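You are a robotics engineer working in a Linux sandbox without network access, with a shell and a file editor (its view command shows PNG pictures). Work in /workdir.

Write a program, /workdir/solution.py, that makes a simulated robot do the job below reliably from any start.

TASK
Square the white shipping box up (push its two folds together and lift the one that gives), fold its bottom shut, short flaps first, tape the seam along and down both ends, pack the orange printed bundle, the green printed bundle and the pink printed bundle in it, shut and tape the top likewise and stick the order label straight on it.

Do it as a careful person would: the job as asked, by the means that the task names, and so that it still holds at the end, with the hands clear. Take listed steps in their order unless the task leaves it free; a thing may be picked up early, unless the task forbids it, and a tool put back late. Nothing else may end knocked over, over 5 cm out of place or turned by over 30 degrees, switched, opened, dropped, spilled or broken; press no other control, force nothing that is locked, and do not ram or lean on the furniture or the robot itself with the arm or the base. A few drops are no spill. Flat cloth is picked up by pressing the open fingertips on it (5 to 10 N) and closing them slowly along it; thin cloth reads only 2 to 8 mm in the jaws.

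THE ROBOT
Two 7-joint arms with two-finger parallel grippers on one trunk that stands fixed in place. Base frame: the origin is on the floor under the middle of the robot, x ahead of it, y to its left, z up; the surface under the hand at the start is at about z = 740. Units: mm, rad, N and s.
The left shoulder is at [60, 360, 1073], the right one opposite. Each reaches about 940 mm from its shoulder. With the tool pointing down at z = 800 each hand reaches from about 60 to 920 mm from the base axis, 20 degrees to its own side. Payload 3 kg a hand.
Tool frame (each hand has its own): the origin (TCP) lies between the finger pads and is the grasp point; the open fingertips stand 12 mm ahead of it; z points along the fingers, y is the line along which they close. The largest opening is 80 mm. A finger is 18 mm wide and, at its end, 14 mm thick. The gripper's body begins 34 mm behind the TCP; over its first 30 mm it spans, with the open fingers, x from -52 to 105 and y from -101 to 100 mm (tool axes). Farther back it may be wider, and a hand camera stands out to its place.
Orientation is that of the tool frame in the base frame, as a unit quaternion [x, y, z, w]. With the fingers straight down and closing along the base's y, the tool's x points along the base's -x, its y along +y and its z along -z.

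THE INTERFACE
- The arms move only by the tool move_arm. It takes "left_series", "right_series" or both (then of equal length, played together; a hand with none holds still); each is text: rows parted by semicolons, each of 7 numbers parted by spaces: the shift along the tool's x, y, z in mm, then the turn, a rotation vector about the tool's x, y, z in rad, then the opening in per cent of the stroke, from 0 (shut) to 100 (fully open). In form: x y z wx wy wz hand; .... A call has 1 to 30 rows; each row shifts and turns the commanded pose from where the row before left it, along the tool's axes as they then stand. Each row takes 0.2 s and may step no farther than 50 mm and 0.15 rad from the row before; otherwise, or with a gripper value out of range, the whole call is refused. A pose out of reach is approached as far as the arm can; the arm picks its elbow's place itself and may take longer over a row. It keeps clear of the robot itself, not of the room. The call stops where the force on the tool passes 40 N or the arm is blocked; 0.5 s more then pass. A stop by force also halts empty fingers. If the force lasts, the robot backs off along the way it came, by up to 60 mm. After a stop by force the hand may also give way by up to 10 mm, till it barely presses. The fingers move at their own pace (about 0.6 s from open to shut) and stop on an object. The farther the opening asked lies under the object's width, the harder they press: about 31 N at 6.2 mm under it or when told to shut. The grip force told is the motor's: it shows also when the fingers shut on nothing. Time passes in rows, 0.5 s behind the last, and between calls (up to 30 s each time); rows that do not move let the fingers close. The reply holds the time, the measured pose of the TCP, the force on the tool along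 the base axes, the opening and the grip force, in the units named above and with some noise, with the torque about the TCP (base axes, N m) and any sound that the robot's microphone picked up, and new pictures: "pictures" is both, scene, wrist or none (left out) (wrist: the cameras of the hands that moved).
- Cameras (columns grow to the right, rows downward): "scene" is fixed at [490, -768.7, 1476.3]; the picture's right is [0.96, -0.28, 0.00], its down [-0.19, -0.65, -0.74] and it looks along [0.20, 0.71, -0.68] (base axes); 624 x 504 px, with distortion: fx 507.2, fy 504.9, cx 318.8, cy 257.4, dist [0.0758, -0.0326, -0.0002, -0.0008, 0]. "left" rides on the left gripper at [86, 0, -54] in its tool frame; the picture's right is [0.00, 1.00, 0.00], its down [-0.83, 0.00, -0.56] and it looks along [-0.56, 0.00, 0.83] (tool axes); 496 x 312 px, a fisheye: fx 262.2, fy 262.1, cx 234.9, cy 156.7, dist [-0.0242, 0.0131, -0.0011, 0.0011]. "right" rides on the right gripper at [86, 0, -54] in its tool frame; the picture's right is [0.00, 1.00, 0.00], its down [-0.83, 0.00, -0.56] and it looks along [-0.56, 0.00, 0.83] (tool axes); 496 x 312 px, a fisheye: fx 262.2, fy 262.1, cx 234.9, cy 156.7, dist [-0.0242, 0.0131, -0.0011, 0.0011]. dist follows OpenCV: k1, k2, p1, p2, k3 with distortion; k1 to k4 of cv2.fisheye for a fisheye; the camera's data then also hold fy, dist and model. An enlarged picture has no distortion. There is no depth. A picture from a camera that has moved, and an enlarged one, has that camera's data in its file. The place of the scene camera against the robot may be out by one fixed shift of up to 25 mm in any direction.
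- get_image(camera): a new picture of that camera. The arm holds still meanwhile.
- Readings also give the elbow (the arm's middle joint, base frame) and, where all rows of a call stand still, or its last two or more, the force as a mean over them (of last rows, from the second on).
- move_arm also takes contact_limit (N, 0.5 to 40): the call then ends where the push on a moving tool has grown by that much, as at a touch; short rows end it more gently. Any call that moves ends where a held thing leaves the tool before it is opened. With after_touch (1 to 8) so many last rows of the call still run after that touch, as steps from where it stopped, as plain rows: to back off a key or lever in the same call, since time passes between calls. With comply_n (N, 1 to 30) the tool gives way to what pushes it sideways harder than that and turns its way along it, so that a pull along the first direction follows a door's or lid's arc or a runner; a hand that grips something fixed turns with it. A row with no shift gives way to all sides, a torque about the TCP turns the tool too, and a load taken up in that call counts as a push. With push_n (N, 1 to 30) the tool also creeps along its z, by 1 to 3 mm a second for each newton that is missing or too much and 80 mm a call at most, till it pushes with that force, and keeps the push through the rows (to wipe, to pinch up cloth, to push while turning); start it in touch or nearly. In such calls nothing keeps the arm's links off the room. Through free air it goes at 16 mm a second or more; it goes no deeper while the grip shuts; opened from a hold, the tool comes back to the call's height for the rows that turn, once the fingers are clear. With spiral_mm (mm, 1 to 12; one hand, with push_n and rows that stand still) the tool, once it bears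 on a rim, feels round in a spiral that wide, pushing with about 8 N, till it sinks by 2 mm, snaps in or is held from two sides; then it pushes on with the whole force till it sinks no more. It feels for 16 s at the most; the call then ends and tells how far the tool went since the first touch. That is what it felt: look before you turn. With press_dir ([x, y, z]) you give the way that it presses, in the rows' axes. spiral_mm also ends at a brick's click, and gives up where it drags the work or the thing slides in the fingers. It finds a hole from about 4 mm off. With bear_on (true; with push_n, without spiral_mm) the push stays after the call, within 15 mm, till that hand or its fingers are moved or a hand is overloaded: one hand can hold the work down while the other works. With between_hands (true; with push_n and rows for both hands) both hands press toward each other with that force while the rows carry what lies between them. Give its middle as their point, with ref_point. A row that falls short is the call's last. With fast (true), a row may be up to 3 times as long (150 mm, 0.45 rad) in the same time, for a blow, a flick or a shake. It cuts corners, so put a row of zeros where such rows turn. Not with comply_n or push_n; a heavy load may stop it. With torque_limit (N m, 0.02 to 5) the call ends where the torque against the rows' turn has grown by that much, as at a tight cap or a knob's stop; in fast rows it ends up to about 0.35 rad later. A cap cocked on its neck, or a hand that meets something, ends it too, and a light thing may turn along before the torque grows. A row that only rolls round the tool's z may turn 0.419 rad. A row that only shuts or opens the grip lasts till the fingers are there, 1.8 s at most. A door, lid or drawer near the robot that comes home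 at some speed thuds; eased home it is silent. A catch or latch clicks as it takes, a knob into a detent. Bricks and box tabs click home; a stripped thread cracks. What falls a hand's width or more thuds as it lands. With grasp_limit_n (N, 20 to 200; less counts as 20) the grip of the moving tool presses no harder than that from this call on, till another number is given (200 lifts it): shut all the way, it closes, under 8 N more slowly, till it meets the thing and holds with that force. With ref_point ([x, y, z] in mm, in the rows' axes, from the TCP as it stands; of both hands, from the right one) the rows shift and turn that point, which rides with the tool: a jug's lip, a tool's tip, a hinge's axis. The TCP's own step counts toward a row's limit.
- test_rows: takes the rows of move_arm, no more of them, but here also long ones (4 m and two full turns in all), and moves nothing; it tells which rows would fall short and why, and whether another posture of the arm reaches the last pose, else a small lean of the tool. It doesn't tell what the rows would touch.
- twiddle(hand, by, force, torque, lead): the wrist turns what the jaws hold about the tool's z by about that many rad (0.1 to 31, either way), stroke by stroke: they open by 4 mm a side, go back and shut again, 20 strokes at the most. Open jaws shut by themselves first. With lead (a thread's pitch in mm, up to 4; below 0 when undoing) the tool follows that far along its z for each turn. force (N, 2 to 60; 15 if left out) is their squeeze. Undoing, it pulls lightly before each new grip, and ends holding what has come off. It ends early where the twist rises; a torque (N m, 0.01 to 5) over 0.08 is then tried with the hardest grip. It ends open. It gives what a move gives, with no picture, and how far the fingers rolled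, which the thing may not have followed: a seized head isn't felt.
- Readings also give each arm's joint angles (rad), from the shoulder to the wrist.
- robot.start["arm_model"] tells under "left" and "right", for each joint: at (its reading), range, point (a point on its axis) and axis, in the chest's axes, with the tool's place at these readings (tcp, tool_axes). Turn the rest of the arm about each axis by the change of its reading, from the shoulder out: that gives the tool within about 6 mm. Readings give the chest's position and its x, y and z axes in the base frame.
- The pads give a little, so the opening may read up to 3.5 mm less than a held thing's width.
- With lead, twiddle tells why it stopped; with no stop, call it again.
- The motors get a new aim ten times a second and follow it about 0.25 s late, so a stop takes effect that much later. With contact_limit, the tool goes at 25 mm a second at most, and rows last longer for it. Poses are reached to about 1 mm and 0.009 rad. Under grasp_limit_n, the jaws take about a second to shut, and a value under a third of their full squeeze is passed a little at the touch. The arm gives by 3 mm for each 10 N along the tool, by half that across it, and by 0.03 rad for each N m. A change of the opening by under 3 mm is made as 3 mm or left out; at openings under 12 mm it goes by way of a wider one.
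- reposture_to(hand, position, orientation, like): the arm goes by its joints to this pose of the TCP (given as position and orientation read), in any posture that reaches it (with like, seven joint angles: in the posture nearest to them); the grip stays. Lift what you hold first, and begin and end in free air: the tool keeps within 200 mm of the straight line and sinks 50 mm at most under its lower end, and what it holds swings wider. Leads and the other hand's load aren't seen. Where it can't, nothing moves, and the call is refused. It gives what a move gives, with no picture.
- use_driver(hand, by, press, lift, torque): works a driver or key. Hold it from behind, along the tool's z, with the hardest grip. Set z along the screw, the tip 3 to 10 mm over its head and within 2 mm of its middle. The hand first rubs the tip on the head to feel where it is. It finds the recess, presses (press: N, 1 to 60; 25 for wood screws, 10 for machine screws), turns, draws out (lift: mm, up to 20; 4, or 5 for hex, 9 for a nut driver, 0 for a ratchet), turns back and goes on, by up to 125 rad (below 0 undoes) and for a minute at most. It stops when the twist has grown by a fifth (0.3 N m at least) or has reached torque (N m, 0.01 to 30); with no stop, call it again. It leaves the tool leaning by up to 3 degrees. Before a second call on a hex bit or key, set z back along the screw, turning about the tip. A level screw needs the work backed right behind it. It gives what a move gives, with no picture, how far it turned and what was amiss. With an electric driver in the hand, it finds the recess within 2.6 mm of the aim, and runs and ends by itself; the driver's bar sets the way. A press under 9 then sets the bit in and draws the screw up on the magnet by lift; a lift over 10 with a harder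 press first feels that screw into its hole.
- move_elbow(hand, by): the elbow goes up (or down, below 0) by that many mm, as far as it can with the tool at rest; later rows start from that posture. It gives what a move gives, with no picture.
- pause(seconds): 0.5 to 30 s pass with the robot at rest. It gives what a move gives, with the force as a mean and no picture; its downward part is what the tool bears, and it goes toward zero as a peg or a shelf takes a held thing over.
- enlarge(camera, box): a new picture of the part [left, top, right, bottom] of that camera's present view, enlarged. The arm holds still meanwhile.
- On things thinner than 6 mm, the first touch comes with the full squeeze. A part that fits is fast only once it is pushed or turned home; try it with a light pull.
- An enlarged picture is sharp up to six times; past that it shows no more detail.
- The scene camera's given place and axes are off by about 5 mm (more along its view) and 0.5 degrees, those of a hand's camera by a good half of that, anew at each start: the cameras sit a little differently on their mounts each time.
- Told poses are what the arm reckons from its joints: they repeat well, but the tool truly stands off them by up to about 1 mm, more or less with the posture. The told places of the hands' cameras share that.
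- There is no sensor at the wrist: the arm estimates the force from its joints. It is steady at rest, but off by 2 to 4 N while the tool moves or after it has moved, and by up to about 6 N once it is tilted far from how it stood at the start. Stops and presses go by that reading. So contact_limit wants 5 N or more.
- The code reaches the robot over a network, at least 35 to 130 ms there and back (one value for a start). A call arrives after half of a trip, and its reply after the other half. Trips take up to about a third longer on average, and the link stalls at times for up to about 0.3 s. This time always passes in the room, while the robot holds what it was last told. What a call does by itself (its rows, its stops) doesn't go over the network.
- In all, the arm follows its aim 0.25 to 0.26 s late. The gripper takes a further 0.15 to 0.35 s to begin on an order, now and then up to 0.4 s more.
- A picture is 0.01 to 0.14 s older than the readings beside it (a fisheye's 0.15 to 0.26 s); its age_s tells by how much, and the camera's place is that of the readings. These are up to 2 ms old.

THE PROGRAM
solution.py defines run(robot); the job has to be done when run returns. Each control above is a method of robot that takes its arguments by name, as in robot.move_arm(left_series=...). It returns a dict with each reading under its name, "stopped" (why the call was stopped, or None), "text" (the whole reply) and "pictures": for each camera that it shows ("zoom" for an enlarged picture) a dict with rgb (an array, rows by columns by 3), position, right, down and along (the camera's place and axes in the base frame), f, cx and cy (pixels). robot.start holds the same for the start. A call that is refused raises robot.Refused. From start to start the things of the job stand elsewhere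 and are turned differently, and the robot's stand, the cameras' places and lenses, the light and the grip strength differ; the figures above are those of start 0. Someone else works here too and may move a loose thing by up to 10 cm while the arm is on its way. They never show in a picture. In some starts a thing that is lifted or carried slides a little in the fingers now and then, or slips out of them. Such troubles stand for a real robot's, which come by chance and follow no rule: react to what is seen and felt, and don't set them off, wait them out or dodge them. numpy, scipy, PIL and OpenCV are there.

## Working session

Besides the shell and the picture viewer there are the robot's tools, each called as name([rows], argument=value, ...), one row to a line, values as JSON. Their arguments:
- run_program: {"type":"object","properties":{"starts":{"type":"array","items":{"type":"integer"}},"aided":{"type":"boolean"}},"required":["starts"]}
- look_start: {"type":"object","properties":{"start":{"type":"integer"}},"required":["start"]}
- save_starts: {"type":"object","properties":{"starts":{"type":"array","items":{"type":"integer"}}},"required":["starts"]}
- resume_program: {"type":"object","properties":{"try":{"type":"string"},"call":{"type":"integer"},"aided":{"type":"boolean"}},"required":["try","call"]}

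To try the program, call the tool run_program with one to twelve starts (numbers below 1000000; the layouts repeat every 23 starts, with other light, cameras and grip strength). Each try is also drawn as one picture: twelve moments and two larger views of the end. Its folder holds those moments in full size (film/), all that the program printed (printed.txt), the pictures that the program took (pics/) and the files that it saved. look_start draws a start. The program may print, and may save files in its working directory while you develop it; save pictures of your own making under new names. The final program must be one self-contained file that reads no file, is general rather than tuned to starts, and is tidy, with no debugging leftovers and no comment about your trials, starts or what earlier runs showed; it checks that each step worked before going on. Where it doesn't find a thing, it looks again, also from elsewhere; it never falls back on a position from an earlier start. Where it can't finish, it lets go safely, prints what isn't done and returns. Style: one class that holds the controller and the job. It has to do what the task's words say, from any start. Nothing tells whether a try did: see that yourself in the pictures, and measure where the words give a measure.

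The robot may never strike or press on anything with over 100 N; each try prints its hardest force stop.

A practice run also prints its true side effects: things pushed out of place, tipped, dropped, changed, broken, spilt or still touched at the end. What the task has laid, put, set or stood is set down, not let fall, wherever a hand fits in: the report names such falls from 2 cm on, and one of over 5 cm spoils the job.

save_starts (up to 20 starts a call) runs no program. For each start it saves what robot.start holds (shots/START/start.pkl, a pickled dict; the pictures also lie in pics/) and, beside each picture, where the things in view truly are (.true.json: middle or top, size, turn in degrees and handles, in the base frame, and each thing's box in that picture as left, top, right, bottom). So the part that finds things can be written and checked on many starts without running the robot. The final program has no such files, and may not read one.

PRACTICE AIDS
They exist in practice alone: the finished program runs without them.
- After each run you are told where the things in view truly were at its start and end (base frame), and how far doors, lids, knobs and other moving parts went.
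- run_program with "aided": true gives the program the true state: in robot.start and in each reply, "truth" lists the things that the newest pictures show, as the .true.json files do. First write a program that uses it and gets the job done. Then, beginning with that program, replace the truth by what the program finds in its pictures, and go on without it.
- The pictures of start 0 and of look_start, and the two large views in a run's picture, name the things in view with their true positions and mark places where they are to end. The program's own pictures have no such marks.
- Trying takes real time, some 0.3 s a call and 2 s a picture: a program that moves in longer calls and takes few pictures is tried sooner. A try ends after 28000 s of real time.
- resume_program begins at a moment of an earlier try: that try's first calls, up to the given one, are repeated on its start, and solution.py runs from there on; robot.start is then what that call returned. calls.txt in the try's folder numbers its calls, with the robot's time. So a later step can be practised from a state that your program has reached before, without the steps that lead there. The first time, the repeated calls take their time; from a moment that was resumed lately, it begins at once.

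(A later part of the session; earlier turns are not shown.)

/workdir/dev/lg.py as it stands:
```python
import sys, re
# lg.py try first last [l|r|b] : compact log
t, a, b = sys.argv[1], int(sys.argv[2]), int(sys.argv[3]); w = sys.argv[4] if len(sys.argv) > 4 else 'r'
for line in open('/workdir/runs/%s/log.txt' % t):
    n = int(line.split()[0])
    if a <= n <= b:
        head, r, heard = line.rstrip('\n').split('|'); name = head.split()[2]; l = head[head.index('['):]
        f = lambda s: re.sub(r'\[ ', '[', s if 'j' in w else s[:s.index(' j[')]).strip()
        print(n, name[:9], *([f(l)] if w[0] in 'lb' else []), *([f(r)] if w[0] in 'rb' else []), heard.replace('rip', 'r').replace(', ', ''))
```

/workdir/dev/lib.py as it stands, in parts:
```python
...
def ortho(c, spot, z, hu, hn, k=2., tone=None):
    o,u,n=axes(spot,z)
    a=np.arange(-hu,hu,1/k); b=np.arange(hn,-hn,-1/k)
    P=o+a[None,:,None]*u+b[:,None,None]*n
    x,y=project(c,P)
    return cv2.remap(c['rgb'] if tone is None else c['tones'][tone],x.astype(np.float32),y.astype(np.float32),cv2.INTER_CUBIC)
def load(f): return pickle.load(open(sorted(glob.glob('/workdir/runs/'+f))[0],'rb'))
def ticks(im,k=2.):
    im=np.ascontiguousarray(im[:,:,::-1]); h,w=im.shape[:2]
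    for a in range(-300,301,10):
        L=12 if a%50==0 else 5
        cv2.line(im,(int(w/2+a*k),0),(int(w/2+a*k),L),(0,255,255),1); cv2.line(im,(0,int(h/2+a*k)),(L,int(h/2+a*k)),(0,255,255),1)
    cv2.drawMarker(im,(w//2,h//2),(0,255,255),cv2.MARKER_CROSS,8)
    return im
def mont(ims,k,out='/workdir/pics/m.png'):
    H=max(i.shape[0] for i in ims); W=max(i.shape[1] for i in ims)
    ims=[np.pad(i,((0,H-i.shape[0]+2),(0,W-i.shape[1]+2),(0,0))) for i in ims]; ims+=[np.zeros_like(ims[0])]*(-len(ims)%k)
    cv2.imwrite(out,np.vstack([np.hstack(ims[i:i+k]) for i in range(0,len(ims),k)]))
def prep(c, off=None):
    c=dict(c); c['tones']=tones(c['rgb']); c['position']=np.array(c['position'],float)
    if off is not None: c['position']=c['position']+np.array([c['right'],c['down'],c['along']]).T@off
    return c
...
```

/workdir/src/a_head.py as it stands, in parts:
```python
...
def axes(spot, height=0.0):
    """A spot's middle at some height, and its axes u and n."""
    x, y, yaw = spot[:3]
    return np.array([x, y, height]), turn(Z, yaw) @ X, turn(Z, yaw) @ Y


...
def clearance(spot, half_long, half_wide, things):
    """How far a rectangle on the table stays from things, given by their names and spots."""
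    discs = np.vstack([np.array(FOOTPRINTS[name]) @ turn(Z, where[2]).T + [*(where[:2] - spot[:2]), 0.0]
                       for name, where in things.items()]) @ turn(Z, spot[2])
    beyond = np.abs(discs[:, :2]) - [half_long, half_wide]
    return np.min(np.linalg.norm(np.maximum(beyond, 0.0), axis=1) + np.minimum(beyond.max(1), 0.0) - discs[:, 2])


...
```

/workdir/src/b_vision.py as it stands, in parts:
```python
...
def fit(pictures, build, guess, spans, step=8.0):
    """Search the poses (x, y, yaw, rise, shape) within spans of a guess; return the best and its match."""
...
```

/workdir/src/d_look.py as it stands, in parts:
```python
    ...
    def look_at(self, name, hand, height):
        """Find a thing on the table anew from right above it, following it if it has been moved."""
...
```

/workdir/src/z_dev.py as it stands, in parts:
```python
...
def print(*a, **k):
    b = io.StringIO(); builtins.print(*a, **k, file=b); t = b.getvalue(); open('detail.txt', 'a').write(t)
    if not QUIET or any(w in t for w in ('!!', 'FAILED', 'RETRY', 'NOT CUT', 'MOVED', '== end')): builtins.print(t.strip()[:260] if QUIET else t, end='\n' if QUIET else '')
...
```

run_program(starts=[3,4,5,8,16,0,18,19], aided=true)

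```text
start 3: the program ran to its end; ended at 806 s after 354 calls; force stops 1, the hardest at 41 N; side effects: none; picture: runs/088_start3/film.png
truly, at the start (base frame, mm): white shipping box middle [673.0, 49.0, 742.0], turned -89.0 degrees; orange printed bundle middle [853.0, -87.0, 754.0], turned -90.0 degrees; white shipping box inside top [633.0, 48.0, 823.0], turned -89.0 degrees; green printed bundle middle [749.0, 271.0, 754.0], turned -165.0 degrees; pink printed bundle middle [842.0, 438.0, 754.0], turned -11.0 degrees; order label middle [691.0, -555.0, 815.0], turned -67.0 degrees; white shipping box back bottom flap middle [589.0, -112.0, 751.0], turned to 0.0 degrees (shut 90.0, open 0.0); white shipping box back wall middle [675.0, -111.0, 751.0], turned to 178.0 degrees (shut 90.0, open 0.0); red tape gun middle [742.0, -357.0, 769.0], turned -1.0 degrees; white shipping box back top flap middle [762.0, -110.0, 751.0], turned to 0.0 degrees (shut 90.0, open 0.0); white shipping box front bottom flap middle [586.0, 48.0, 742.0], turned to 0.0 degrees (shut 90.0, open 0.0); label feeder middle [715.0, -545.0, 777.0], turned -67.0 degrees; white shipping box front top flap middle [759.0, 50.0, 742.0], turned to 0.0 degrees (shut 90.0, open 0.0); white shipping box left bottom flap middle [589.0, 103.0, 748.0], turned to 0.0 degrees (shut 90.0, open 0.0); white shipping box left wall middle [672.0, 104.0, 748.0], turned to 2.0 degrees (shut 90.0, open 0.0); white shipping box left top flap middle [754.0, 105.0, 748.0], turned to 0.0 degrees (shut 90.0, open 0.0)
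truly, at the end (base frame, mm): white shipping box middle [718.0, -25.0, 787.0], turned 176.0 degrees; orange printed bundle middle [717.0, 91.0, 798.0], turned 176.0 degrees; green printed bundle middle [710.0, 32.0, 804.0], turned -4.0 degrees; pink printed bundle middle [842.0, 438.0, 754.0], turned -11.0 degrees; order label middle [691.0, -555.0, 815.0], turned -67.0 degrees; white shipping box back top flap middle [730.0, 175.0, 849.0], turned to -66.6 degrees (shut 90.0, open 0.0); white shipping box front top flap middle [716.0, -65.0, 842.0], turned to -76.6 degrees (shut 90.0, open 0.0); white shipping box right top flap middle [585.0, 65.0, 870.0], turned to -2.0 degrees (shut 90.0, open 0.0); white shipping box back wall middle [728.0, 138.0, 787.0], turned to 90.5 degrees (shut 90.0, open 0.0); white shipping box left top flap middle [822.0, 50.0, 814.0], turned to 112.1 degrees (shut 90.0, open 0.0); white shipping box right wall middle [586.0, 65.0, 787.0], turned to 89.5 degrees (shut 90.0, open 0.0); white shipping box left wall middle [860.0, 48.0, 787.0], turned to 89.5 degrees (shut 90.0, open 0.0); white shipping box front bottom flap middle [721.0, 15.0, 742.0], turned to 90.2 degrees (shut 90.0, open 0.0); white shipping box back bottom flap middle [725.0, 98.0, 742.0], turned to 90.0 degrees (shut 90.0, open 0.0); white shipping box right bottom flap middle [627.0, 63.0, 746.0], turned to 89.9 degrees (shut 90.0, open 0.0); white shipping box left bottom flap middle [819.0, 50.0, 746.0], turned to 89.9 degrees (shut 90.0, open 0.0)
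truly, parts that move: white shipping box back bottom flap turns from 90 (shut) to 0 (open) degrees: 0 at the start, -0.5 to 90.4 on the way, 90 at the end; white shipping box back wall turns from 90 (shut) to 0 (open) degrees: 178 at the start, 45 to 178 on the way, 90.5 at the end; white shipping box back top flap turns from 90 (shut) to 0 (open) degrees: 0 at the start, -148.5 to 1.2 on the way, -66.6 at the end; white shipping box front bottom flap turns from 90 (shut) to 0 (open) degrees: 0 at the start, 0 to 90.5 on the way, 90.2 at the end; white shipping box front top flap turns from 90 (shut) to 0 (open) degrees: 0 at the start, -146.8 to 2.1 on the way, -76.6 at the end; white shipping box left bottom flap turns from 90 (shut) to 0 (open) degrees: 0 at the start, 0 to 153.9 on the way, 89.9 at the end; white shipping box left wall turns from 90 (shut) to 0 (open) degrees: 2 at the start, 2 to 135 on the way, 89.5 at the end; white shipping box left top flap turns from 90 (shut) to 0 (open) degrees: 0 at the start, 0 to 164.8 on the way, 112.1 at the end
!! call 198 stopped in row 10 (right hand): the held thing left the tool; the commanded pose is now the measured one []
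!! thud at 198
RETRY lay_in stopped in row 10 (right hand): the held thing left the tool; the commanded pose is now the measured one;
!! call 212 stopped in row 5 (right hand): the force on the tool passed its limit at 41 N (the readings are from after the stop); the commanded pose is now the measured one []
RETRY lay_in stopped in row 5 (right hand): the force on the tool passed its limit at 41 N (the readings are from after the stop); the commanded pose is now the measured one;
RETRY lay_in stopped in row 6 (right hand): the force on the tool changed by as much as was asked; the commanded pose now lies on the row's line, as far along as the tool got;
orange v27 0.47 e[1 0 0] MOVED [ 33.  -17.4  13.3]
RETRY lay_in not found: green;
RETRY lay_in not found: green;
RETRY lay_in not found: green;
FAILED not found: green [('<lambda>', 1462), ('pack', 1338), ('persist', 1420)]

start 4: the program ran to its end; ended at 1043 s after 385 calls; force stops 0; side effects: none; picture: runs/088_start4/film.png
truly, at the start (base frame, mm): white shipping box middle [670.0, 129.0, 742.0], turned -94.0 degrees; orange printed bundle middle [731.0, 357.0, 754.0], turned -2.0 degrees; white shipping box inside top [631.0, 132.0, 823.0], turned -94.0 degrees; green printed bundle middle [729.0, 480.0, 754.0], turned 0.0 degrees; pink printed bundle middle [709.0, 568.0, 754.0], turned -179.0 degrees; order label middle [833.0, -398.0, 815.0], turned -78.0 degrees; white shipping box back bottom flap middle [572.0, -23.0, 751.0], turned to 0.0 degrees (shut 90.0, open 0.0); white shipping box right bottom flap middle [572.0, -79.0, 745.0], turned to -0.0 degrees (shut 90.0, open 0.0); white shipping box back wall middle [658.0, -30.0, 751.0], turned to 178.0 degrees (shut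 90.0, open 0.0); white shipping box right wall middle [654.0, -85.0, 745.0], turned to 2.0 degrees (shut 90.0, open 0.0); white shipping box front bottom flap middle [584.0, 136.0, 742.0], turned to 0.0 degrees (shut 90.0, open 0.0); white shipping box back top flap middle [744.0, -37.0, 751.0], turned to 0.0 degrees (shut 90.0, open 0.0); white shipping box right top flap middle [736.0, -91.0, 745.0], turned to -0.0 degrees (shut 90.0, open 0.0); white shipping box left bottom flap middle [592.0, 191.0, 748.0], turned to 0.0 degrees (shut 90.0, open 0.0); white shipping box left wall middle [674.0, 184.0, 748.0], turned to 2.0 degrees (shut 90.0, open 0.0); white shipping box front top flap middle [756.0, 123.0, 742.0], turned to 0.0 degrees (shut 90.0, open 0.0)
truly, at the end (base frame, mm): white shipping box middle [638.0, -80.0, 787.0], turned 169.0 degrees; order label middle [645.0, -36.0, 835.0], turned -101.0 degrees; white shipping box right top flap middle [558.0, 19.0, 829.0], turned to 89.9 degrees (shut 90.0, open 0.0); white shipping box front top flap middle [645.0, -40.0, 833.0], turned to 90.2 degrees (shut 90.0, open 0.0); white shipping box back top flap middle [660.0, 41.0, 833.0], turned to 90.2 degrees (shut 90.0, open 0.0); white shipping box back wall middle [668.0, 81.0, 787.0], turned to 90.5 degrees (shut 90.0, open 0.0); white shipping box right wall middle [518.0, 27.0, 787.0], turned to 89.5 degrees (shut 90.0, open 0.0)
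truly, parts that move: white shipping box back bottom flap turns from 90 (shut) to 0 (open) degrees: 0 at the start, 0 to 90.5 on the way, 90 at the end; white shipping box right bottom flap turns from 90 (shut) to 0 (open) degrees: -0 at the start, -0 to 154.7 on the way, 89.8 at the end; white shipping box back wall turns from 90 (shut) to 0 (open) degrees: 178 at the start, 45 to 178 on the way, 90.5 at the end; white shipping box right wall turns from 90 (shut) to 0 (open) degrees: 2 at the start, 2 to 135 on the way, 89.5 at the end; white shipping box front bottom flap turns from 90 (shut) to 0 (open) degrees: 0 at the start, -0.2 to 90.5 on the way, 90 at the end; white shipping box back top flap turns from 90 (shut) to 0 (open) degrees: 0 at the start, -147 to 90.3 on the way, 90.2 at the end; white shipping box right top flap turns from 90 (shut) to 0 (open) degrees: -0 at the start, -0 to 125.1 on the way, 89.9 at the end; white shipping box left bottom flap turns from 90 (shut) to 0 (open) degrees: 0 at the start, 0 to 153.2 on the way, 89.9 at the end
!! call 142 stopped in row 13 (right hand): the held thing left the tool; the commanded pose is now the measured one []
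== end 385 {'left': (0.81, 'j4', 385), 'right': (0.8, 'j4', 385)}

start 5: the program ran to its end; ended at 1030 s after 381 calls; force stops 0; side effects: none; picture: runs/088_start5/film.png
truly, at the start (base frame, mm): white shipping box middle [680.0, 23.0, 742.0], turned -74.0 degrees; orange printed bundle middle [897.0, 216.0, 754.0], turned 180.0 degrees; white shipping box inside top [642.0, 12.0, 823.0], turned -74.0 degrees; green printed bundle middle [805.0, 300.0, 754.0], turned 4.0 degrees; pink printed bundle middle [834.0, 398.0, 754.0], turned 165.0 degrees; order label middle [875.0, -541.0, 815.0], turned -110.0 degrees; white shipping box back bottom flap middle [641.0, -154.0, 751.0], turned to 0.0 degrees (shut 90.0, open 0.0); white shipping box front bottom flap middle [597.0, 0.0, 742.0], turned to 0.0 degrees (shut 90.0, open 0.0); white shipping box back wall middle [724.0, -130.0, 751.0], turned to 178.0 degrees (shut 90.0, open 0.0); white shipping box left wall middle [664.0, 76.0, 748.0], turned to 2.0 degrees (shut 90.0, open 0.0); white shipping box left bottom flap middle [585.0, 54.0, 748.0], turned to 0.0 degrees (shut 90.0, open 0.0); white shipping box left top flap middle [744.0, 99.0, 748.0], turned to 0.0 degrees (shut 90.0, open 0.0); white shipping box front top flap middle [763.0, 47.0, 742.0], turned to 0.0 degrees (shut 90.0, open 0.0); white shipping box back top flap middle [807.0, -106.0, 751.0], turned to 0.0 degrees (shut 90.0, open 0.0); red tape gun middle [773.0, -357.0, 769.0], turned 2.0 degrees
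truly, at the end (base frame, mm): white shipping box middle [681.0, -138.0, 787.0], turned 164.0 degrees; order label middle [689.0, -91.0, 835.0], turned -106.0 degrees; white shipping box front top flap middle [693.0, -99.0, 833.0], turned to 90.2 degrees (shut 90.0, open 0.0); white shipping box right top flap middle [611.0, -34.0, 829.0], turned to 89.9 degrees (shut 90.0, open 0.0); white shipping box right wall middle [572.0, -23.0, 787.0], turned to 90.1 degrees (shut 90.0, open 0.0)
truly, parts that move: white shipping box back bottom flap turns from 90 (shut) to 0 (open) degrees: 0 at the start, 0 to 90.5 on the way, 90 at the end; white shipping box front bottom flap turns from 90 (shut) to 0 (open) degrees: 0 at the start, -0.3 to 90.5 on the way, 90 at the end; white shipping box back wall turns from 90 (shut) to 0 (open) degrees: 178 at the start, 45 to 178 on the way, 89.9 at the end; white shipping box left wall turns from 90 (shut) to 0 (open) degrees: 2 at the start, 2 to 135 on the way, 90.1 at the end; white shipping box left bottom flap turns from 90 (shut) to 0 (open) degrees: 0 at the start, 0 to 153.9 on the way, 89.7 at the end; white shipping box left top flap turns from 90 (shut) to 0 (open) degrees: 0 at the start, 0 to 125.4 on the way, 89.9 at the end; white shipping box front top flap turns from 90 (shut) to 0 (open) degrees: 0 at the start, -148.7 to 90.3 on the way, 90.2 at the end; white shipping box back top flap turns from 90 (shut) to 0 (open) degrees: 0 at the start, -143.8 to 90.3 on the way, 90.2 at the end
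== end 381 {'left': (0.8, 'j4', 380), 'right': (0.81, 'j4', 381)}

start 8: the program ran to its end; ended at 869 s after 317 calls; force stops 2, the hardest at 47 N; side effects: order box left top is still touched; order box back top is still touched; picture: runs/088_start8/film.png
truly, at the start (base frame, mm): white shipping box middle [703.0, 70.0, 742.0], turned -90.0 degrees; orange printed bundle middle [714.0, 252.0, 754.0], turned -3.0 degrees; white shipping box inside top [663.0, 70.0, 823.0], turned -90.0 degrees; green printed bundle middle [603.0, 434.0, 754.0], turned 99.0 degrees; pink printed bundle middle [801.0, 433.0, 754.0], turned -82.0 degrees; order label middle [695.0, -482.0, 815.0], turned -95.0 degrees; white shipping box back bottom flap middle [617.0, -90.0, 751.0], turned to 0.0 degrees (shut 90.0, open 0.0); white shipping box right bottom flap middle [621.0, -145.0, 745.0], turned to -0.0 degrees (shut 90.0, open 0.0); white shipping box front bottom flap middle [617.0, 70.0, 742.0], turned to 0.0 degrees (shut 90.0, open 0.0); white shipping box back wall middle [703.0, -90.0, 751.0], turned to 178.0 degrees (shut 90.0, open 0.0); white shipping box left bottom flap middle [621.0, 125.0, 748.0], turned to 0.0 degrees (shut 90.0, open 0.0); white shipping box right wall middle [703.0, -145.0, 745.0], turned to 2.0 degrees (shut 90.0, open 0.0); white shipping box left wall middle [703.0, 125.0, 748.0], turned to 2.0 degrees (shut 90.0, open 0.0); white shipping box back top flap middle [789.0, -90.0, 751.0], turned to 0.0 degrees (shut 90.0, open 0.0); red tape gun middle [732.0, -285.0, 769.0], turned 0.0 degrees; white shipping box front top flap middle [789.0, 70.0, 742.0], turned to 0.0 degrees (shut 90.0, open 0.0)
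truly, at the end (base frame, mm): white shipping box middle [606.0, -197.0, 787.0], turned 164.0 degrees; orange printed bundle middle [637.0, -75.0, 761.0], turned -11.0 degrees; green printed bundle middle [615.0, -133.0, 761.0], turned -6.0 degrees; pink printed bundle middle [618.0, -151.0, 789.0], turned -17.0 degrees; order label middle [695.0, -482.0, 815.0], turned -95.0 degrees; white shipping box left top flap middle [720.0, -145.0, 839.0], turned to 76.0 degrees (shut 90.0, open 0.0); white shipping box right top flap middle [531.0, -90.0, 847.0], turned to 64.1 degrees (shut 90.0, open 0.0); white shipping box back top flap middle [648.0, -39.0, 874.0], turned to -0.4 degrees (shut 90.0, open 0.0); white shipping box back wall middle [648.0, -39.0, 787.0], turned to 91.1 degrees (shut 90.0, open 0.0); white shipping box back bottom flap middle [637.0, -78.0, 742.0], turned to 90.0 degrees (shut 90.0, open 0.0); white shipping box right wall middle [495.0, -80.0, 787.0], turned to 88.9 degrees (shut 90.0, open 0.0); white shipping box left wall middle [759.0, -155.0, 787.0], turned to 88.9 degrees (shut 90.0, open 0.0); white shipping box left bottom flap middle [719.0, -145.0, 745.0], turned to 89.7 degrees (shut 90.0, open 0.0); white shipping box front bottom flap middle [617.0, -158.0, 742.0], turned to 90.0 degrees (shut 90.0, open 0.0); white shipping box front top flap middle [596.0, -232.0, 851.0], turned to -64.4 degrees (shut 90.0, open 0.0); white shipping box right bottom flap middle [535.0, -91.0, 745.0], turned to 89.7 degrees (shut 90.0, open 0.0)
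truly, parts that move: white shipping box back bottom flap turns from 90 (shut) to 0 (open) degrees: 0 at the start, -0.3 to 90.4 on the way, 90 at the end; white shipping box right bottom flap turns from 90 (shut) to 0 (open) degrees: -0 at the start, -0 to 151.3 on the way, 89.7 at the end; white shipping box front bottom flap turns from 90 (shut) to 0 (open) degrees: 0 at the start, 0 to 90.5 on the way, 90 at the end; white shipping box back wall turns from 90 (shut) to 0 (open) degrees: 178 at the start, 45 to 178 on the way, 91.1 at the end; white shipping box left bottom flap turns from 90 (shut) to 0 (open) degrees: 0 at the start, 0 to 154.3 on the way, 89.7 at the end; white shipping box right wall turns from 90 (shut) to 0 (open) degrees: 2 at the start, 2 to 135 on the way, 88.9 at the end; white shipping box left wall turns from 90 (shut) to 0 (open) degrees: 2 at the start, 2 to 135 on the way, 88.9 at the end; white shipping box back top flap turns from 90 (shut) to 0 (open) degrees: 0 at the start, -132 to 6.5 on the way, -0.4 at the end
!! call 177 stopped in row 27 (right hand): the force on the tool passed its limit at 40 N (the readings are from after the stop); the commanded pose is now the measured one []
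RETRY spread stopped in row 27 (right hand): the force on the tool passed its limit at 40 N (the readings are from after the stop); the commanded pose is now the measured one;
RETRY lay_in stopped in row 5 (left hand): the force on the tool changed by as much as was asked; the commanded pose now lies on the row's line, as far along as the tool got;
green v25 0.96 e[-1 -1  0] MOVED [34.4 59.8  1.1]
!! call 257 stopped in row 1 (left hand): the held thing left the tool; the commanded pose is now the measured one []
RETRY lay_in stopped in row 1 (left hand): the held thing left the tool; the commanded pose is now the measured one;
!! call 316 stopped in row 21 (left hand): the force on the tool passed its limit at 47 N (the readings are from after the stop); the commanded pose is now the measured one []
FAILED stopped in row 21 (left hand): the force on the tool passed its limit at 47 N (the readings are from after the stop); the commanded pose is now the measured one [('<lambda>', 1462), ('fold_long_top', 1011), ('take_over_flaps', 959), ('move', 1501), ('mo

start 16: the program ran to its end; ended at 1034 s after 388 calls; force stops 1, the hardest at 40 N; side effects: none; picture: runs/088_start16/film.png
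truly, at the start (base frame, mm): orange printed bundle middle [783.0, 159.0, 754.0], turned 5.0 degrees; white shipping box inside top [653.0, -30.0, 823.0], turned -90.0 degrees; green printed bundle middle [763.0, 240.0, 754.0], turned 176.0 degrees; pink printed bundle middle [922.0, 374.0, 754.0], turned -167.0 degrees; order label middle [768.0, -615.0, 815.0], turned -70.0 degrees; white shipping box right bottom flap middle [611.0, -245.0, 745.0], turned to -0.0 degrees (shut 90.0, open 0.0); white shipping box back bottom flap middle [607.0, -190.0, 751.0], turned to 0.0 degrees (shut 90.0, open 0.0); white shipping box right wall middle [694.0, -245.0, 745.0], turned to 2.0 degrees (shut 90.0, open 0.0); white shipping box back wall middle [694.0, -190.0, 751.0], turned to 178.0 degrees (shut 90.0, open 0.0); white shipping box left bottom flap middle [610.0, 25.0, 748.0], turned to 0.0 degrees (shut 90.0, open 0.0); white shipping box right top flap middle [776.0, -245.0, 745.0], turned to -0.0 degrees (shut 90.0, open 0.0); white shipping box left wall middle [692.0, 25.0, 748.0], turned to 2.0 degrees (shut 90.0, open 0.0); white shipping box back top flap middle [780.0, -189.0, 751.0], turned to 0.0 degrees (shut 90.0, open 0.0); white shipping box front bottom flap middle [606.0, -30.0, 742.0], turned to 0.0 degrees (shut 90.0, open 0.0); white shipping box left top flap middle [775.0, 26.0, 748.0], turned to 0.0 degrees (shut 90.0, open 0.0); white shipping box front top flap middle [779.0, -29.0, 742.0], turned to 0.0 degrees (shut 90.0, open 0.0)
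truly, at the end (base frame, mm): white shipping box middle [666.0, -157.0, 787.0], turned 163.0 degrees; order label middle [673.0, -113.0, 835.0], turned -106.0 degrees; white shipping box front top flap middle [678.0, -118.0, 833.0], turned to 90.2 degrees (shut 90.0, open 0.0); white shipping box right top flap middle [596.0, -50.0, 829.0], turned to 89.9 degrees (shut 90.0, open 0.0); white shipping box right wall middle [557.0, -39.0, 787.0], turned to 88.8 degrees (shut 90.0, open 0.0); white shipping box back top flap middle [698.0, -38.0, 833.0], turned to 90.2 degrees (shut 90.0, open 0.0); white shipping box left top flap middle [780.0, -106.0, 829.0], turned to 89.9 degrees (shut 90.0, open 0.0)
truly, parts that move: white shipping box right bottom flap turns from 90 (shut) to 0 (open) degrees: -0 at the start, -0 to 153.3 on the way, 89.7 at the end; white shipping box back bottom flap turns from 90 (shut) to 0 (open) degrees: 0 at the start, -0.2 to 90.4 on the way, 90 at the end; white shipping box right wall turns from 90 (shut) to 0 (open) degrees: 2 at the start, 2 to 135 on the way, 88.8 at the end; white shipping box back wall turns from 90 (shut) to 0 (open) degrees: 178 at the start, 45 to 178 on the way, 91.2 at the end; white shipping box left bottom flap turns from 90 (shut) to 0 (open) degrees: 0 at the start, 0 to 154.5 on the way, 89.7 at the end; white shipping box right top flap turns from 90 (shut) to 0 (open) degrees: -0 at the start, -0 to 122.7 on the way, 89.9 at the end; white shipping box left wall turns from 90 (shut) to 0 (open) degrees: 2 at the start, 2 to 135 on the way, 88.8 at the end; white shipping box back top flap turns from 90 (shut) to 0 (open) degrees: 0 at the start, -146.6 to 90.3 on the way, 90.2 at the end
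!! call 375 stopped in row 30 (right hand): the force on the tool passed its limit at 40 N (the readings are from after the stop); the commanded pose is now the measured one []
RETRY stick_label stopped in row 30 (right hand): the force on the tool passed its limit at 40 N (the readings are from after the stop); the commanded pose is now the measured one;
== end 388 {'left': (0.81, 'j4', 388), 'right': (0.81, 'j4', 388)}

start 0: the program ran to its end; ended at 914 s after 358 calls; force stops 1, the hardest at 40 N; side effects: tape gun is still touched; picture: runs/088_start0/film.png
truly, at the start (base frame, mm): white shipping box middle [703.0, 70.0, 742.0], turned -90.0 degrees; orange printed bundle middle [728.0, 265.0, 754.0], turned 1.0 degrees; white shipping box inside top [663.0, 70.0, 823.0], turned -90.0 degrees; green printed bundle middle [734.0, 340.0, 754.0], turned -1.0 degrees; pink printed bundle middle [692.0, 502.0, 754.0], turned 147.0 degrees; order label middle [773.0, -465.0, 815.0], turned -90.0 degrees; white shipping box right bottom flap middle [621.0, -145.0, 745.0], turned to -0.0 degrees (shut 90.0, open 0.0); white shipping box right wall middle [703.0, -145.0, 745.0], turned to 2.0 degrees (shut 90.0, open 0.0); red tape gun middle [742.0, -326.0, 769.0], turned 2.0 degrees; white shipping box back bottom flap middle [617.0, -90.0, 751.0], turned to 0.0 degrees (shut 90.0, open 0.0); white shipping box back wall middle [703.0, -90.0, 751.0], turned to 178.0 degrees (shut 90.0, open 0.0); white shipping box right top flap middle [785.0, -145.0, 745.0], turned to -0.0 degrees (shut 90.0, open 0.0); white shipping box back top flap middle [789.0, -90.0, 751.0], turned to 0.0 degrees (shut 90.0, open 0.0); white shipping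 box left bottom flap middle [621.0, 125.0, 748.0], turned to 0.0 degrees (shut 90.0, open 0.0); label feeder middle [799.0, -465.0, 777.0], turned -90.0 degrees; white shipping box left wall middle [703.0, 125.0, 748.0], turned to 2.0 degrees (shut 90.0, open 0.0)
truly, at the end (base frame, mm): white shipping box middle [584.0, -125.0, 787.0], turned 163.0 degrees; orange printed bundle middle [620.0, 4.0, 761.0], turned -14.0 degrees; green printed bundle middle [608.0, -36.0, 761.0], turned -14.0 degrees; order label middle [773.0, -465.0, 815.0], turned -90.0 degrees; red tape gun middle [871.0, -122.0, 959.0], turned 162.0 degrees; white shipping box left top flap middle [699.0, -75.0, 831.0], turned to 86.8 degrees (shut 90.0, open 0.0); white shipping box left wall middle [738.0, -86.0, 787.0], turned to 89.5 degrees (shut 90.0, open 0.0); box leaflet middle [1042.0, -10.0, 873.0], turned -90.0 degrees; white shipping box back top flap middle [623.0, 10.0, 867.0], turned to 33.9 degrees (shut 90.0, open 0.0); white shipping box front top flap middle [591.0, -100.0, 864.0], turned to 41.0 degrees (shut 90.0, open 0.0); white shipping box back wall middle [630.0, 32.0, 787.0], turned to 90.5 degrees (shut 90.0, open 0.0); white shipping box right top flap middle [515.0, -19.0, 832.0], turned to 86.1 degrees (shut 90.0, open 0.0); label feeder middle [799.0, -465.0, 777.0], turned -90.0 degrees; white shipping box right wall middle [476.0, -7.0, 787.0], turned to 89.5 degrees (shut 90.0, open 0.0)
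truly, parts that move: white shipping box right bottom flap turns from 90 (shut) to 0 (open) degrees: -0 at the start, -0 to 150.7 on the way, 89.8 at the end; white shipping box right wall turns from 90 (shut) to 0 (open) degrees: 2 at the start, 2 to 135 on the way, 89.5 at the end; white shipping box back bottom flap turns from 90 (shut) to 0 (open) degrees: 0 at the start, 0 to 90.4 on the way, 90 at the end; white shipping box back wall turns from 90 (shut) to 0 (open) degrees: 178 at the start, 45 to 178 on the way, 90.5 at the end; white shipping box right top flap turns from 90 (shut) to 0 (open) degrees: -0 at the start, -0 to 123.6 on the way, 86.1 at the end; white shipping box back top flap turns from 90 (shut) to 0 (open) degrees: 0 at the start, -126.2 to 90.3 on the way, 33.9 at the end; white shipping box left bottom flap turns from 90 (shut) to 0 (open) degrees: 0 at the start, 0 to 153.1 on the way, 89.8 at the end; white shipping box left wall turns from 90 (shut) to 0 (open) degrees: 2 at the start, 2 to 135 on the way, 89.5 at the end
!! call 184 stopped in row 26 (right hand): the force on the tool passed its limit at 40 N (the readings are from after the stop); the commanded pose is now the measured one []
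RETRY spread stopped in row 26 (right hand): the force on the tool passed its limit at 40 N (the readings are from after the stop); the commanded pose is now the measured one;
!! call 303 stopped in row 15 (right hand): the held thing left the tool; the commanded pose is now the measured one []
gun v35 1.00 e[ 0 -4  1] MOVED [-103.6 -146.8   30.8]
FAILED the tape does not stick to the far end [('<lambda>', 1462), ('tape', 1573), ('tape', 1203), ('tape_far_end', 1141)]

start 18: the program ran to its end; ended at 1027 s after 383 calls; force stops 1, the hardest at 42 N; side effects: none; picture: runs/088_start18/film.png
truly, at the start (base frame, mm): white shipping box middle [712.0, 105.0, 742.0], turned -87.0 degrees; orange printed bundle middle [764.0, 314.0, 754.0], turned -2.0 degrees; white shipping box inside top [673.0, 103.0, 823.0], turned -87.0 degrees; green printed bundle middle [761.0, 396.0, 754.0], turned -1.0 degrees; pink printed bundle middle [815.0, 539.0, 754.0], turned 26.0 degrees; order label middle [883.0, -445.0, 815.0], turned -112.0 degrees; white shipping box left bottom flap middle [627.0, 155.0, 748.0], turned to 0.0 degrees (shut 90.0, open 0.0); white shipping box back bottom flap middle [635.0, -60.0, 751.0], turned to 0.0 degrees (shut 90.0, open 0.0); white shipping box left wall middle [709.0, 160.0, 748.0], turned to 2.0 degrees (shut 90.0, open 0.0); white shipping box front bottom flap middle [626.0, 100.0, 742.0], turned to 0.0 degrees (shut 90.0, open 0.0)
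truly, at the end (base frame, mm): white shipping box middle [656.0, -123.0, 787.0], turned 167.0 degrees; order label middle [659.0, -79.0, 835.0], turned -102.0 degrees; white shipping box front top flap middle [665.0, -84.0, 833.0], turned to 90.2 degrees (shut 90.0, open 0.0); white shipping box right top flap middle [578.0, -21.0, 829.0], turned to 89.9 degrees (shut 90.0, open 0.0); white shipping box right wall middle [538.0, -13.0, 787.0], turned to 88.3 degrees (shut 90.0, open 0.0); white shipping box back top flap middle [678.0, -2.0, 833.0], turned to 90.2 degrees (shut 90.0, open 0.0)
truly, parts that move: white shipping box left bottom flap turns from 90 (shut) to 0 (open) degrees: 0 at the start, 0 to 152.3 on the way, 89.7 at the end; white shipping box back bottom flap turns from 90 (shut) to 0 (open) degrees: 0 at the start, -0.7 to 90.4 on the way, 90 at the end; white shipping box left wall turns from 90 (shut) to 0 (open) degrees: 2 at the start, 2 to 135 on the way, 88.3 at the end; white shipping box front bottom flap turns from 90 (shut) to 0 (open) degrees: 0 at the start, -0.1 to 90.4 on the way, 90 at the end; white shipping box back wall turns from 90 (shut) to 0 (open) degrees: 178 at the start, 45 to 178 on the way, 91.7 at the end; white shipping box left top flap turns from 90 (shut) to 0 (open) degrees: 0 at the start, 0 to 127.3 on the way, 89.9 at the end; white shipping box back top flap turns from 90 (shut) to 0 (open) degrees: 0 at the start, -129 to 90.3 on the way, 90.2 at the end; white shipping box front top flap turns from 90 (shut) to 0 (open) degrees: 0 at the start, -111.5 to 90.3 on the way, 90.2 at the end
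!! call 176 stopped in row 27 (right hand): the force on the tool passed its limit at 42 N (the readings are from after the stop); the commanded pose is now the measured one []
RETRY spread stopped in row 27 (right hand): the force on the tool passed its limit at 42 N (the readings are from after the stop); the commanded pose is now the measured one;
== end 383 {'left': (0.81, 'j4', 383), 'right': (0.8, 'j4', 383)}

start 19: the program ran to its end; ended at 1043 s after 405 calls; force stops 0; side effects: none; picture: runs/088_start19/film.png
truly, at the start (base frame, mm): white shipping box middle [682.0, -6.0, 742.0], turned -83.0 degrees; orange printed bundle middle [747.0, 210.0, 754.0], turned 3.0 degrees; white shipping box inside top [642.0, -11.0, 823.0], turned -83.0 degrees; green printed bundle middle [927.0, 296.0, 754.0], turned -178.0 degrees; pink printed bundle middle [785.0, 449.0, 754.0], turned -8.0 degrees; order label middle [737.0, -538.0, 815.0], turned -81.0 degrees; white shipping box back bottom flap middle [615.0, -175.0, 751.0], turned to 0.0 degrees (shut 90.0, open 0.0); white shipping box right bottom flap middle [625.0, -229.0, 745.0], turned to -0.0 degrees (shut 90.0, open 0.0); white shipping box back wall middle [700.0, -165.0, 751.0], turned to 178.0 degrees (shut 90.0, open 0.0); white shipping box right wall middle [707.0, -220.0, 745.0], turned to 2.0 degrees (shut 90.0, open 0.0); white shipping box front bottom flap middle [596.0, -16.0, 742.0], turned to 0.0 degrees (shut 90.0, open 0.0); white shipping box back top flap middle [786.0, -155.0, 751.0], turned to 0.0 degrees (shut 90.0, open 0.0); white shipping box left bottom flap middle [593.0, 39.0, 748.0], turned to 0.0 degrees (shut 90.0, open 0.0); white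 shipping box left wall middle [675.0, 49.0, 748.0], turned to 2.0 degrees (shut 90.0, open 0.0); red tape gun middle [802.0, -348.0, 769.0], turned -9.0 degrees; white shipping box left top flap middle [757.0, 59.0, 748.0], turned to 0.0 degrees (shut 90.0, open 0.0)
truly, at the end (base frame, mm): white shipping box middle [668.0, -145.0, 787.0], turned 164.0 degrees; order label middle [673.0, -100.0, 835.0], turned -105.0 degrees; white shipping box front top flap middle [679.0, -106.0, 833.0], turned to 90.2 degrees (shut 90.0, open 0.0); white shipping box right top flap middle [597.0, -40.0, 829.0], turned to 89.9 degrees (shut 90.0, open 0.0); white shipping box right wall middle [558.0, -29.0, 787.0], turned to 89.4 degrees (shut 90.0, open 0.0); white shipping box back top flap middle [700.0, -26.0, 833.0], turned to 90.2 degrees (shut 90.0, open 0.0); white shipping box left top flap middle [782.0, -93.0, 829.0], turned to 89.9 degrees (shut 90.0, open 0.0)
truly, parts that move: white shipping box back bottom flap turns from 90 (shut) to 0 (open) degrees: 0 at the start, 0 to 90.5 on the way, 90 at the end; white shipping box right bottom flap turns from 90 (shut) to 0 (open) degrees: -0 at the start, -0 to 152.8 on the way, 89.9 at the end; white shipping box back wall turns from 90 (shut) to 0 (open) degrees: 178 at the start, 45 to 178 on the way, 90.6 at the end; white shipping box right wall turns from 90 (shut) to 0 (open) degrees: 2 at the start, 2 to 135 on the way, 89.4 at the end; white shipping box front bottom flap turns from 90 (shut) to 0 (open) degrees: 0 at the start, -0.3 to 90.5 on the way, 90 at the end; white shipping box back top flap turns from 90 (shut) to 0 (open) degrees: 0 at the start, -145.9 to 90.3 on the way, 90.2 at the end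; white shipping box left bottom flap turns from 90 (shut) to 0 (open) degrees: 0 at the start, 0 to 153.2 on the way, 89.7 at the end; white shipping box left wall turns from 90 (shut) to 0 (open) degrees: 2 at the start, 2 to 135 on the way, 89.4 at the end
!! call 97 stopped in row 6 (right hand): the held thing left the tool; the commanded pose is now the measured one []
gun v13 1.00 [ 707. -375.   -9.] MOVED [  1.6 -23.6   0.1]
== end 405 {'left': (0.8, 'j4', 404), 'right': (0.81, 'j4', 405)}
```

```bash
cd /workdir/dev; cat > k21.py <<'EOF'
from lib import *
for s in 0,8,18,4,5,16,19,3:
    n,d=pickle.load(open('/workdir/runs/088_start%d/at_splay.pkl'%s,'rb'))
    print(s, d['box'], d['things']['gun'], 'flap clear gun %.0f label %.0f'%(clearance(d['box'],135,162,{'gun':d['things']['gun']}), clearance(d['box'],135,162,{'label':d['things']['label']})), 'edge %.0f'%d['table_edge'])
EOF
python3 k21.py; cd ..; python3 dev/lg.py 088_start16 372 377 rj; python3 dev/lg.py 088_start4 372 382 r | grep stick;  python3 dev/lg.py 088_start5 368 378 r | grep stick; sed -n '/== splay/,$p' runs/088_start3/detail.txt | cut -c1-250 | head -30;  sed -n '/== splay/,$p' runs/088_start8/detail.txt | cut -c1-250
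```

```text
0 [666.   -70.55 -14.58] [ 634.96 -326.78    3.9 ] flap clear gun -25 label 147 edge 529
8 [656.5  -65.3  -13.68] [ 638.   -304.4     0.75] flap clear gun -28 label 174 edge 528
18 [692.8  -50.   -12.41] [ 681.6  -300.6    12.44] flap clear gun -40 label 160 edge 578
4 [660.75  -1.95  -9.84] [ 712.78 -226.41   -4.97] flap clear gun 27 label 165 edge 530
5 [702.7  -65.5  -15.34] [ 682.2  -380.      2.32] flap clear gun 37 label 230 edge 579
16 [689.45 -79.95 -15.45] [ 802.93 -426.08   -4.15] flap clear gun 139 label 266 edge 576
19 [689.45 -67.5  -15.15] [ 703.   -349.4    -8.79] flap clear gun 46 label 211 edge 576
3 [658.75  38.45  -6.65] [ 639.72 -363.     -0.99] flap clear gun 144 label 330 edge 528
372 stick_lab [604 -91 870] f[2.2 0.1 -0.2] w20 j[1.5 0.8 -1.1 2. 0.9 0.7 1.8]  
373 stick_lab [594 -88 932] f[0.5 -0.3 -0.6] w0 j[1.5 0.7 -1.2 2. 0.8 1. 1.8]  
374 stick_lab [721 -124 856] f[0.6 -0.3 1.1] w0 j[1. 1. -0.9 1.5 0.9 1.1 1.7]  
375 stick_lab [641 -102 848] f[1.3 -1.4 2.2] w10 j[1.3 0.9 -1. 1.8 0.9 0.9 1.7]  
376 let_go [641 -102 848] f[1.4 -1.1 1.2] w48 j[1.3 0.9 -1. 1.8 0.9 0.9 1.7]  
377 rise [641 -101 1100] f[1.1 0.4 0.3] w48 j[1.4 0.6 -1.3 1.6 0.6 1.4 1.9]  
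372 stick_lab [573 -21 872] f[1.2 1.5 -0.2] w20  
373 stick_lab [563 -20 934] f[1. 0.4 -2.6] w0  
374 stick_lab [693 -43 858] f[-0.6 -0.1 -0.2] w0  
375 stick_lab [610 -29 847] f[-3.1 -0.6 9.8] w0  
376 stick_lab [610 -28 858] f[0.3 -0.7 -1.8] w0  
368 stick_lab [617 -72 873] f[0. 0.5 0.5] w20  
369 stick_lab [607 -69 934] f[-0.5 0. 0.4] w0  
370 stick_lab [735 -105 859] f[-0.2 0.6 1. ] w0  
371 stick_lab [653 -82 847] f[-4.7 -0.4 9.4] w0  
372 stick_lab [653 -82 859] f[0.5 0.6 0.5] w0  
== splay 180
   spread v19 0.94 0.38 [656.2  38.5  -6.9] d[-2  0  0] c77  
== orange 187
   orange v20 0.76 e[ 0 -1  0] 
  !! call 198 stopped in row 10 (right hand): the held thing left the tool; the commanded pose is now the measured one []
  !! thud at 198
 
  RETRY lay_in stopped in row 10 (right hand): the held thing left the tool; the commanded pose is now the measured one;   spread v21 0.90 [656.8  38.5  -6.9] d[0 0 0] c76  
     []
 packed 0.03;   orange v22 0.97 e[-1 -1  0] 
  !! call 212 stopped in row 5 (right hand): the force on the tool passed its limit at 41 N (the readings are from after the stop); the commanded pose is now the measured one []
 
  RETRY lay_in stopped in row 5 (right hand): the force on the tool passed its limit at 41 N (the readings are from after the stop); the commanded pose is now the measured one;  ?? call 213 right [ 1.6 -2.9 -6.4] 0.8 deg [ 1.5 -1.9 -0.5] ''
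  ?? call 214 right [ 0.2 -1.9 -5.9] 0.7 deg [ 1.  -1.4 -1. ] ''
   spread v24 0.86 [729.8  42.5 -17.2] d[ 73   4 -10] c78  
     []
 packed 0.14;   orange v25 0.78 e[ 0 -2  0] 
 
  RETRY lay_in stopped in row 6 (right hand): the force on the tool changed by as much as was asked; the commanded pose now lies on the row's line, as far along as the tool got;   spread v26 0.87 [763.   28.7 -15.1] d[ 33 -14   2] c76  
     []
 packed 0.02;   orange v27 0.47 e[1 0 0] MOVED [ 33.  -17.4  13.3]
 box 0.72 [-19.2  38.2   8.2]; held 0.41 -2.55 2.50; true slip [-0.9  0.2 -2.6] 18
   spread v29 0.96 [744.5  69.   -7.7] d[ 1  2 -1] c76  
     [('o', 0, 34, 800.0, 179, 19)]
 packed 0.43;== green 260
   green v30 0.87 e[ 1 -1 -1] 
 box 0.70 [ -8.  -12.    4.7]; held 0.24 3.30 23.12; true slip [ -7.4   0.  -26.2] 31
   spread v32 0.96 [721.   55.2  -3.6] d[-16  -2  -1] c70  
     [('o', -6, 35, 798.0, 180, 18), ('g', -10, -24, 804.0, 0, 90)]
 packed 0.06;   search v36 0.33 e[ 40 238  18]
== splay 174
  !! call 177 stopped in row 27 (right hand): the force on the tool passed its limit at 40 N (the readings are from after the stop); the commanded pose is now the measured one []
 
  RETRY spread stopped in row 27 (right hand): the force on the tool passed its limit at 40 N (the readings are from after the stop); the commanded pose is now the measured one;   spread v18 0.84 0.32 [639.  -60.8 -13.4] d[-18   4   0] c70  
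== orange 184
   orange v19 0.98 e[ 0 -1 -1] 
 box 0.73 [0.  0.  0.4]; held 0.31 3.45 5.88; true slip [ 0.1  0.4 -3.9] 15
   spread v21 0.86 [639.  -57.8 -14.3] d[ 0  3 -1] c70  
     [('o', -3, 37, 761.0, 2, 0)]
 packed 0.93;== green 206
   green v22 0.96 e[ 0 -1 -1] 
 
  RETRY lay_in stopped in row 5 (left hand): the force on the tool changed by as much as was asked; the commanded pose now lies on the row's line, as far along as the tool got;   spread v23 0.86 [638.8 -58.3 -14. ] d[0 0 0] c70  
     [('o', -3, 38, 761.0, 2, 0)]
 packed 0.00;   green v25 0.96 e[-1 -1  0] MOVED [34.4 59.8  1.1]
 box 0.69 [ 0.8  0.8 -0.1]; held 0.42 3.45 1.38; true slip [ 1.5 -0.1  0.4] 9
   spread v27 0.82 [638.2 -57.8 -14. ] d[0 0 0] c70  
     [('o', -2, 45, 761.0, 5, 0), ('g', -7, -19, 761.0, 10, 0)]
 packed 0.75;== pink 246
   pink v28 0.98 e[-1  0  0] 
  !! call 257 stopped in row 1 (left hand): the held thing left the tool; the commanded pose is now the measured one []
 
  RETRY lay_in stopped in row 1 (left hand): the held thing left the tool; the commanded pose is now the measured one;   spread v29 0.81 [638.2 -57.8 -14. ] d[0 0 0] c70  
     [('o', -2, 45, 761.0, 5, 0), ('g', -7, -19, 761.0, 10, 0)]
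 packed 0.00;   pink v30 0.98 e[ 0 -2  0] 
 box 0.63 [0.  0.  0.6]; held 0.45 1.50 6.40; true slip [-1.4 -0.4 -3.8] 16
   spread v32 0.84 [637.  -59.5 -13.3] d[-1 -2  1] c70  
     [('o', -2, 45, 761.0, 5, 0), ('g', -7, -18, 761.0, 9, 0), ('p', 1, -34, 789.0, -1, 0)]
 packed 0.29;== shorts 288
   spread v33 0.81 [637.  -59.5 -13.3] d[0 0 0] c70  
 packed 0.11; packed 0.00; packed 0.00;== top 300
  !! call 316 stopped in row 21 (left hand): the force on the tool passed its limit at 47 N (the readings are from after the stop); the commanded pose is now the measured one []
FAILED stopped in row 21 (left hand): the force on the tool passed its limit at 47 N (the readings are from after the stop); the commanded pose is now the measured one [('<lambda>', 1462), ('fold_long_top', 1011), ('take_over_flaps', 959), ('move', 1
failed #316 t=868 L[530 -28 881] f[-2.5 1.7 4.5] w48 j-0.3,0.6,0.7 R[ 671 -109 842] f[-1.6 0.2 -0.7] w0 j0.4,0.4,-1.4 
      BOX[606, -197, 787] y164 t90 Bw=91 bbf=90 btf=-0 fbf=90 ftf=-64 lbf=90 ltf=76 lw=89 rbf=90 rtf=64 rw=89
[[0.534, 0.41, 0.166, 2.08, -0.293, 0.557, 0.696], [-0.01, 0.625, 0.389, 1.943, 0.377, 0.414, -1.388]]
```

```bash
cd /workdir; sed -n '/== tape2/,$p' runs/088_start0/detail.txt | cut -c1-330; sed -n '/== tape1/,/== flip/p' runs/088_start0/detail.txt | cut -c1-330; cd dev; cat > k22.py <<'EOF'
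from lib import *
ims=[]
for f in sorted(glob.glob('/workdir/runs/088_start0/v*look_at.pkl')):
    d=pickle.load(open(f,'rb'))
    if 'right' not in d['pictures'] or abs(d['reading']['right_position'][2]-1030)>5: continue
    c=d['pictures']['right']; P=[prep(c)]
    g,q=fit(P,gun_model,[*d['things']['gun'],0,0],[120,120,60,0,0]); print(f[-18:],g[:3],q)
    o,u,n=axes(g); im=ortho(c,[*(o+190*u)[:2],g[2]],770,130,100,1.3); ims.append(ticks(im,1.3))
mont(ims,6)
EOF
python3 k22.py
```

```text
 held flaps 0.76 [ 1.5 -2.5  0.7];== tape2 290
   gun v31 1.00 [ 635. -328.    2.] 
 below 0.75 [-1.8  0.5 -0.4];  !! call 303 stopped in row 15 (right hand): the held thing left the tool; the commanded pose is now the measured one []
   search v34 0.87 e[ 1 -3  0]
   gun v35 1.00 e[ 0 -4  1] MOVED [-103.6 -146.8   30.8]
 below 0.74 [-0.9  2.  -0.7]; far -8 -8.50 0.06 ; far -8 -11.00 -0.06 ; far -8 -14.00 0.08 ;FAILED the tape does not stick to the far end [('<lambda>', 1462), ('tape', 1573), ('tape', 1203), ('tape_far_end', 1141)]
failed #357 t=914 L[ 519 300 1126] f[-0.8 1.4 -0.2] w48 j-0.0,1.2,0.1 R[ 858 -119 989] f[-1.6 -1.7 -8.6] w22 j1.5,1.1,1.1 
      BOX[584, -125, 787] y163 t90 Bw=90 btf=34 fbf=90 ftf=41 ltf=87 lw=90 rtf=86 rw=90
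[[0.185, -0.295, -0.052, 2.246, -0.016, 1.187, 0.14], [-0.065, 0.983, 0.272, 1.162, 1.501, 1.108, 1.15]]
 held flaps 0.74 [ 1.5 -2.5  0.3];== tape1 84
   gun v11 1.00 [ 650. -349.    2.] 
   gun v12 1.00 [ 633. -326.    3.] 
 below 0.75 [-0.8  0.5 -0.4]; far -8 -4.25 0.89 rrr; crept 0.29 6.30; rr; rrrrrr; near 3 6.33 -43.07 rr; cut at 38;   gun v14 1.00 e[ 1 -2  1] 
 back [ 2. -1.  1.];   bottom shut v15 0.91 [662.8 -70.  -14.6] d[2 2 0] c914  
 tape 0.95;== flip 162
t0/v11_look_at.pkl [ 650.   -348.8     2.49] 0.9966964721679688
t0/v12_look_at.pkl [ 632.96 -325.78    2.9 ] 0.9965457916259766
t0/v14_look_at.pkl [ 634.96 -326.78    3.9 ] 0.9963891983032227
t0/v31_look_at.pkl [ 634.56 -328.18    1.99] 0.9965646743774415
t0/v33_look_at.pkl [ 516.56 -455.58   22.72] 0.552365493774414
t0/v35_look_at.pkl [ 531.   -475.     32.83] 0.9970481872558594
```

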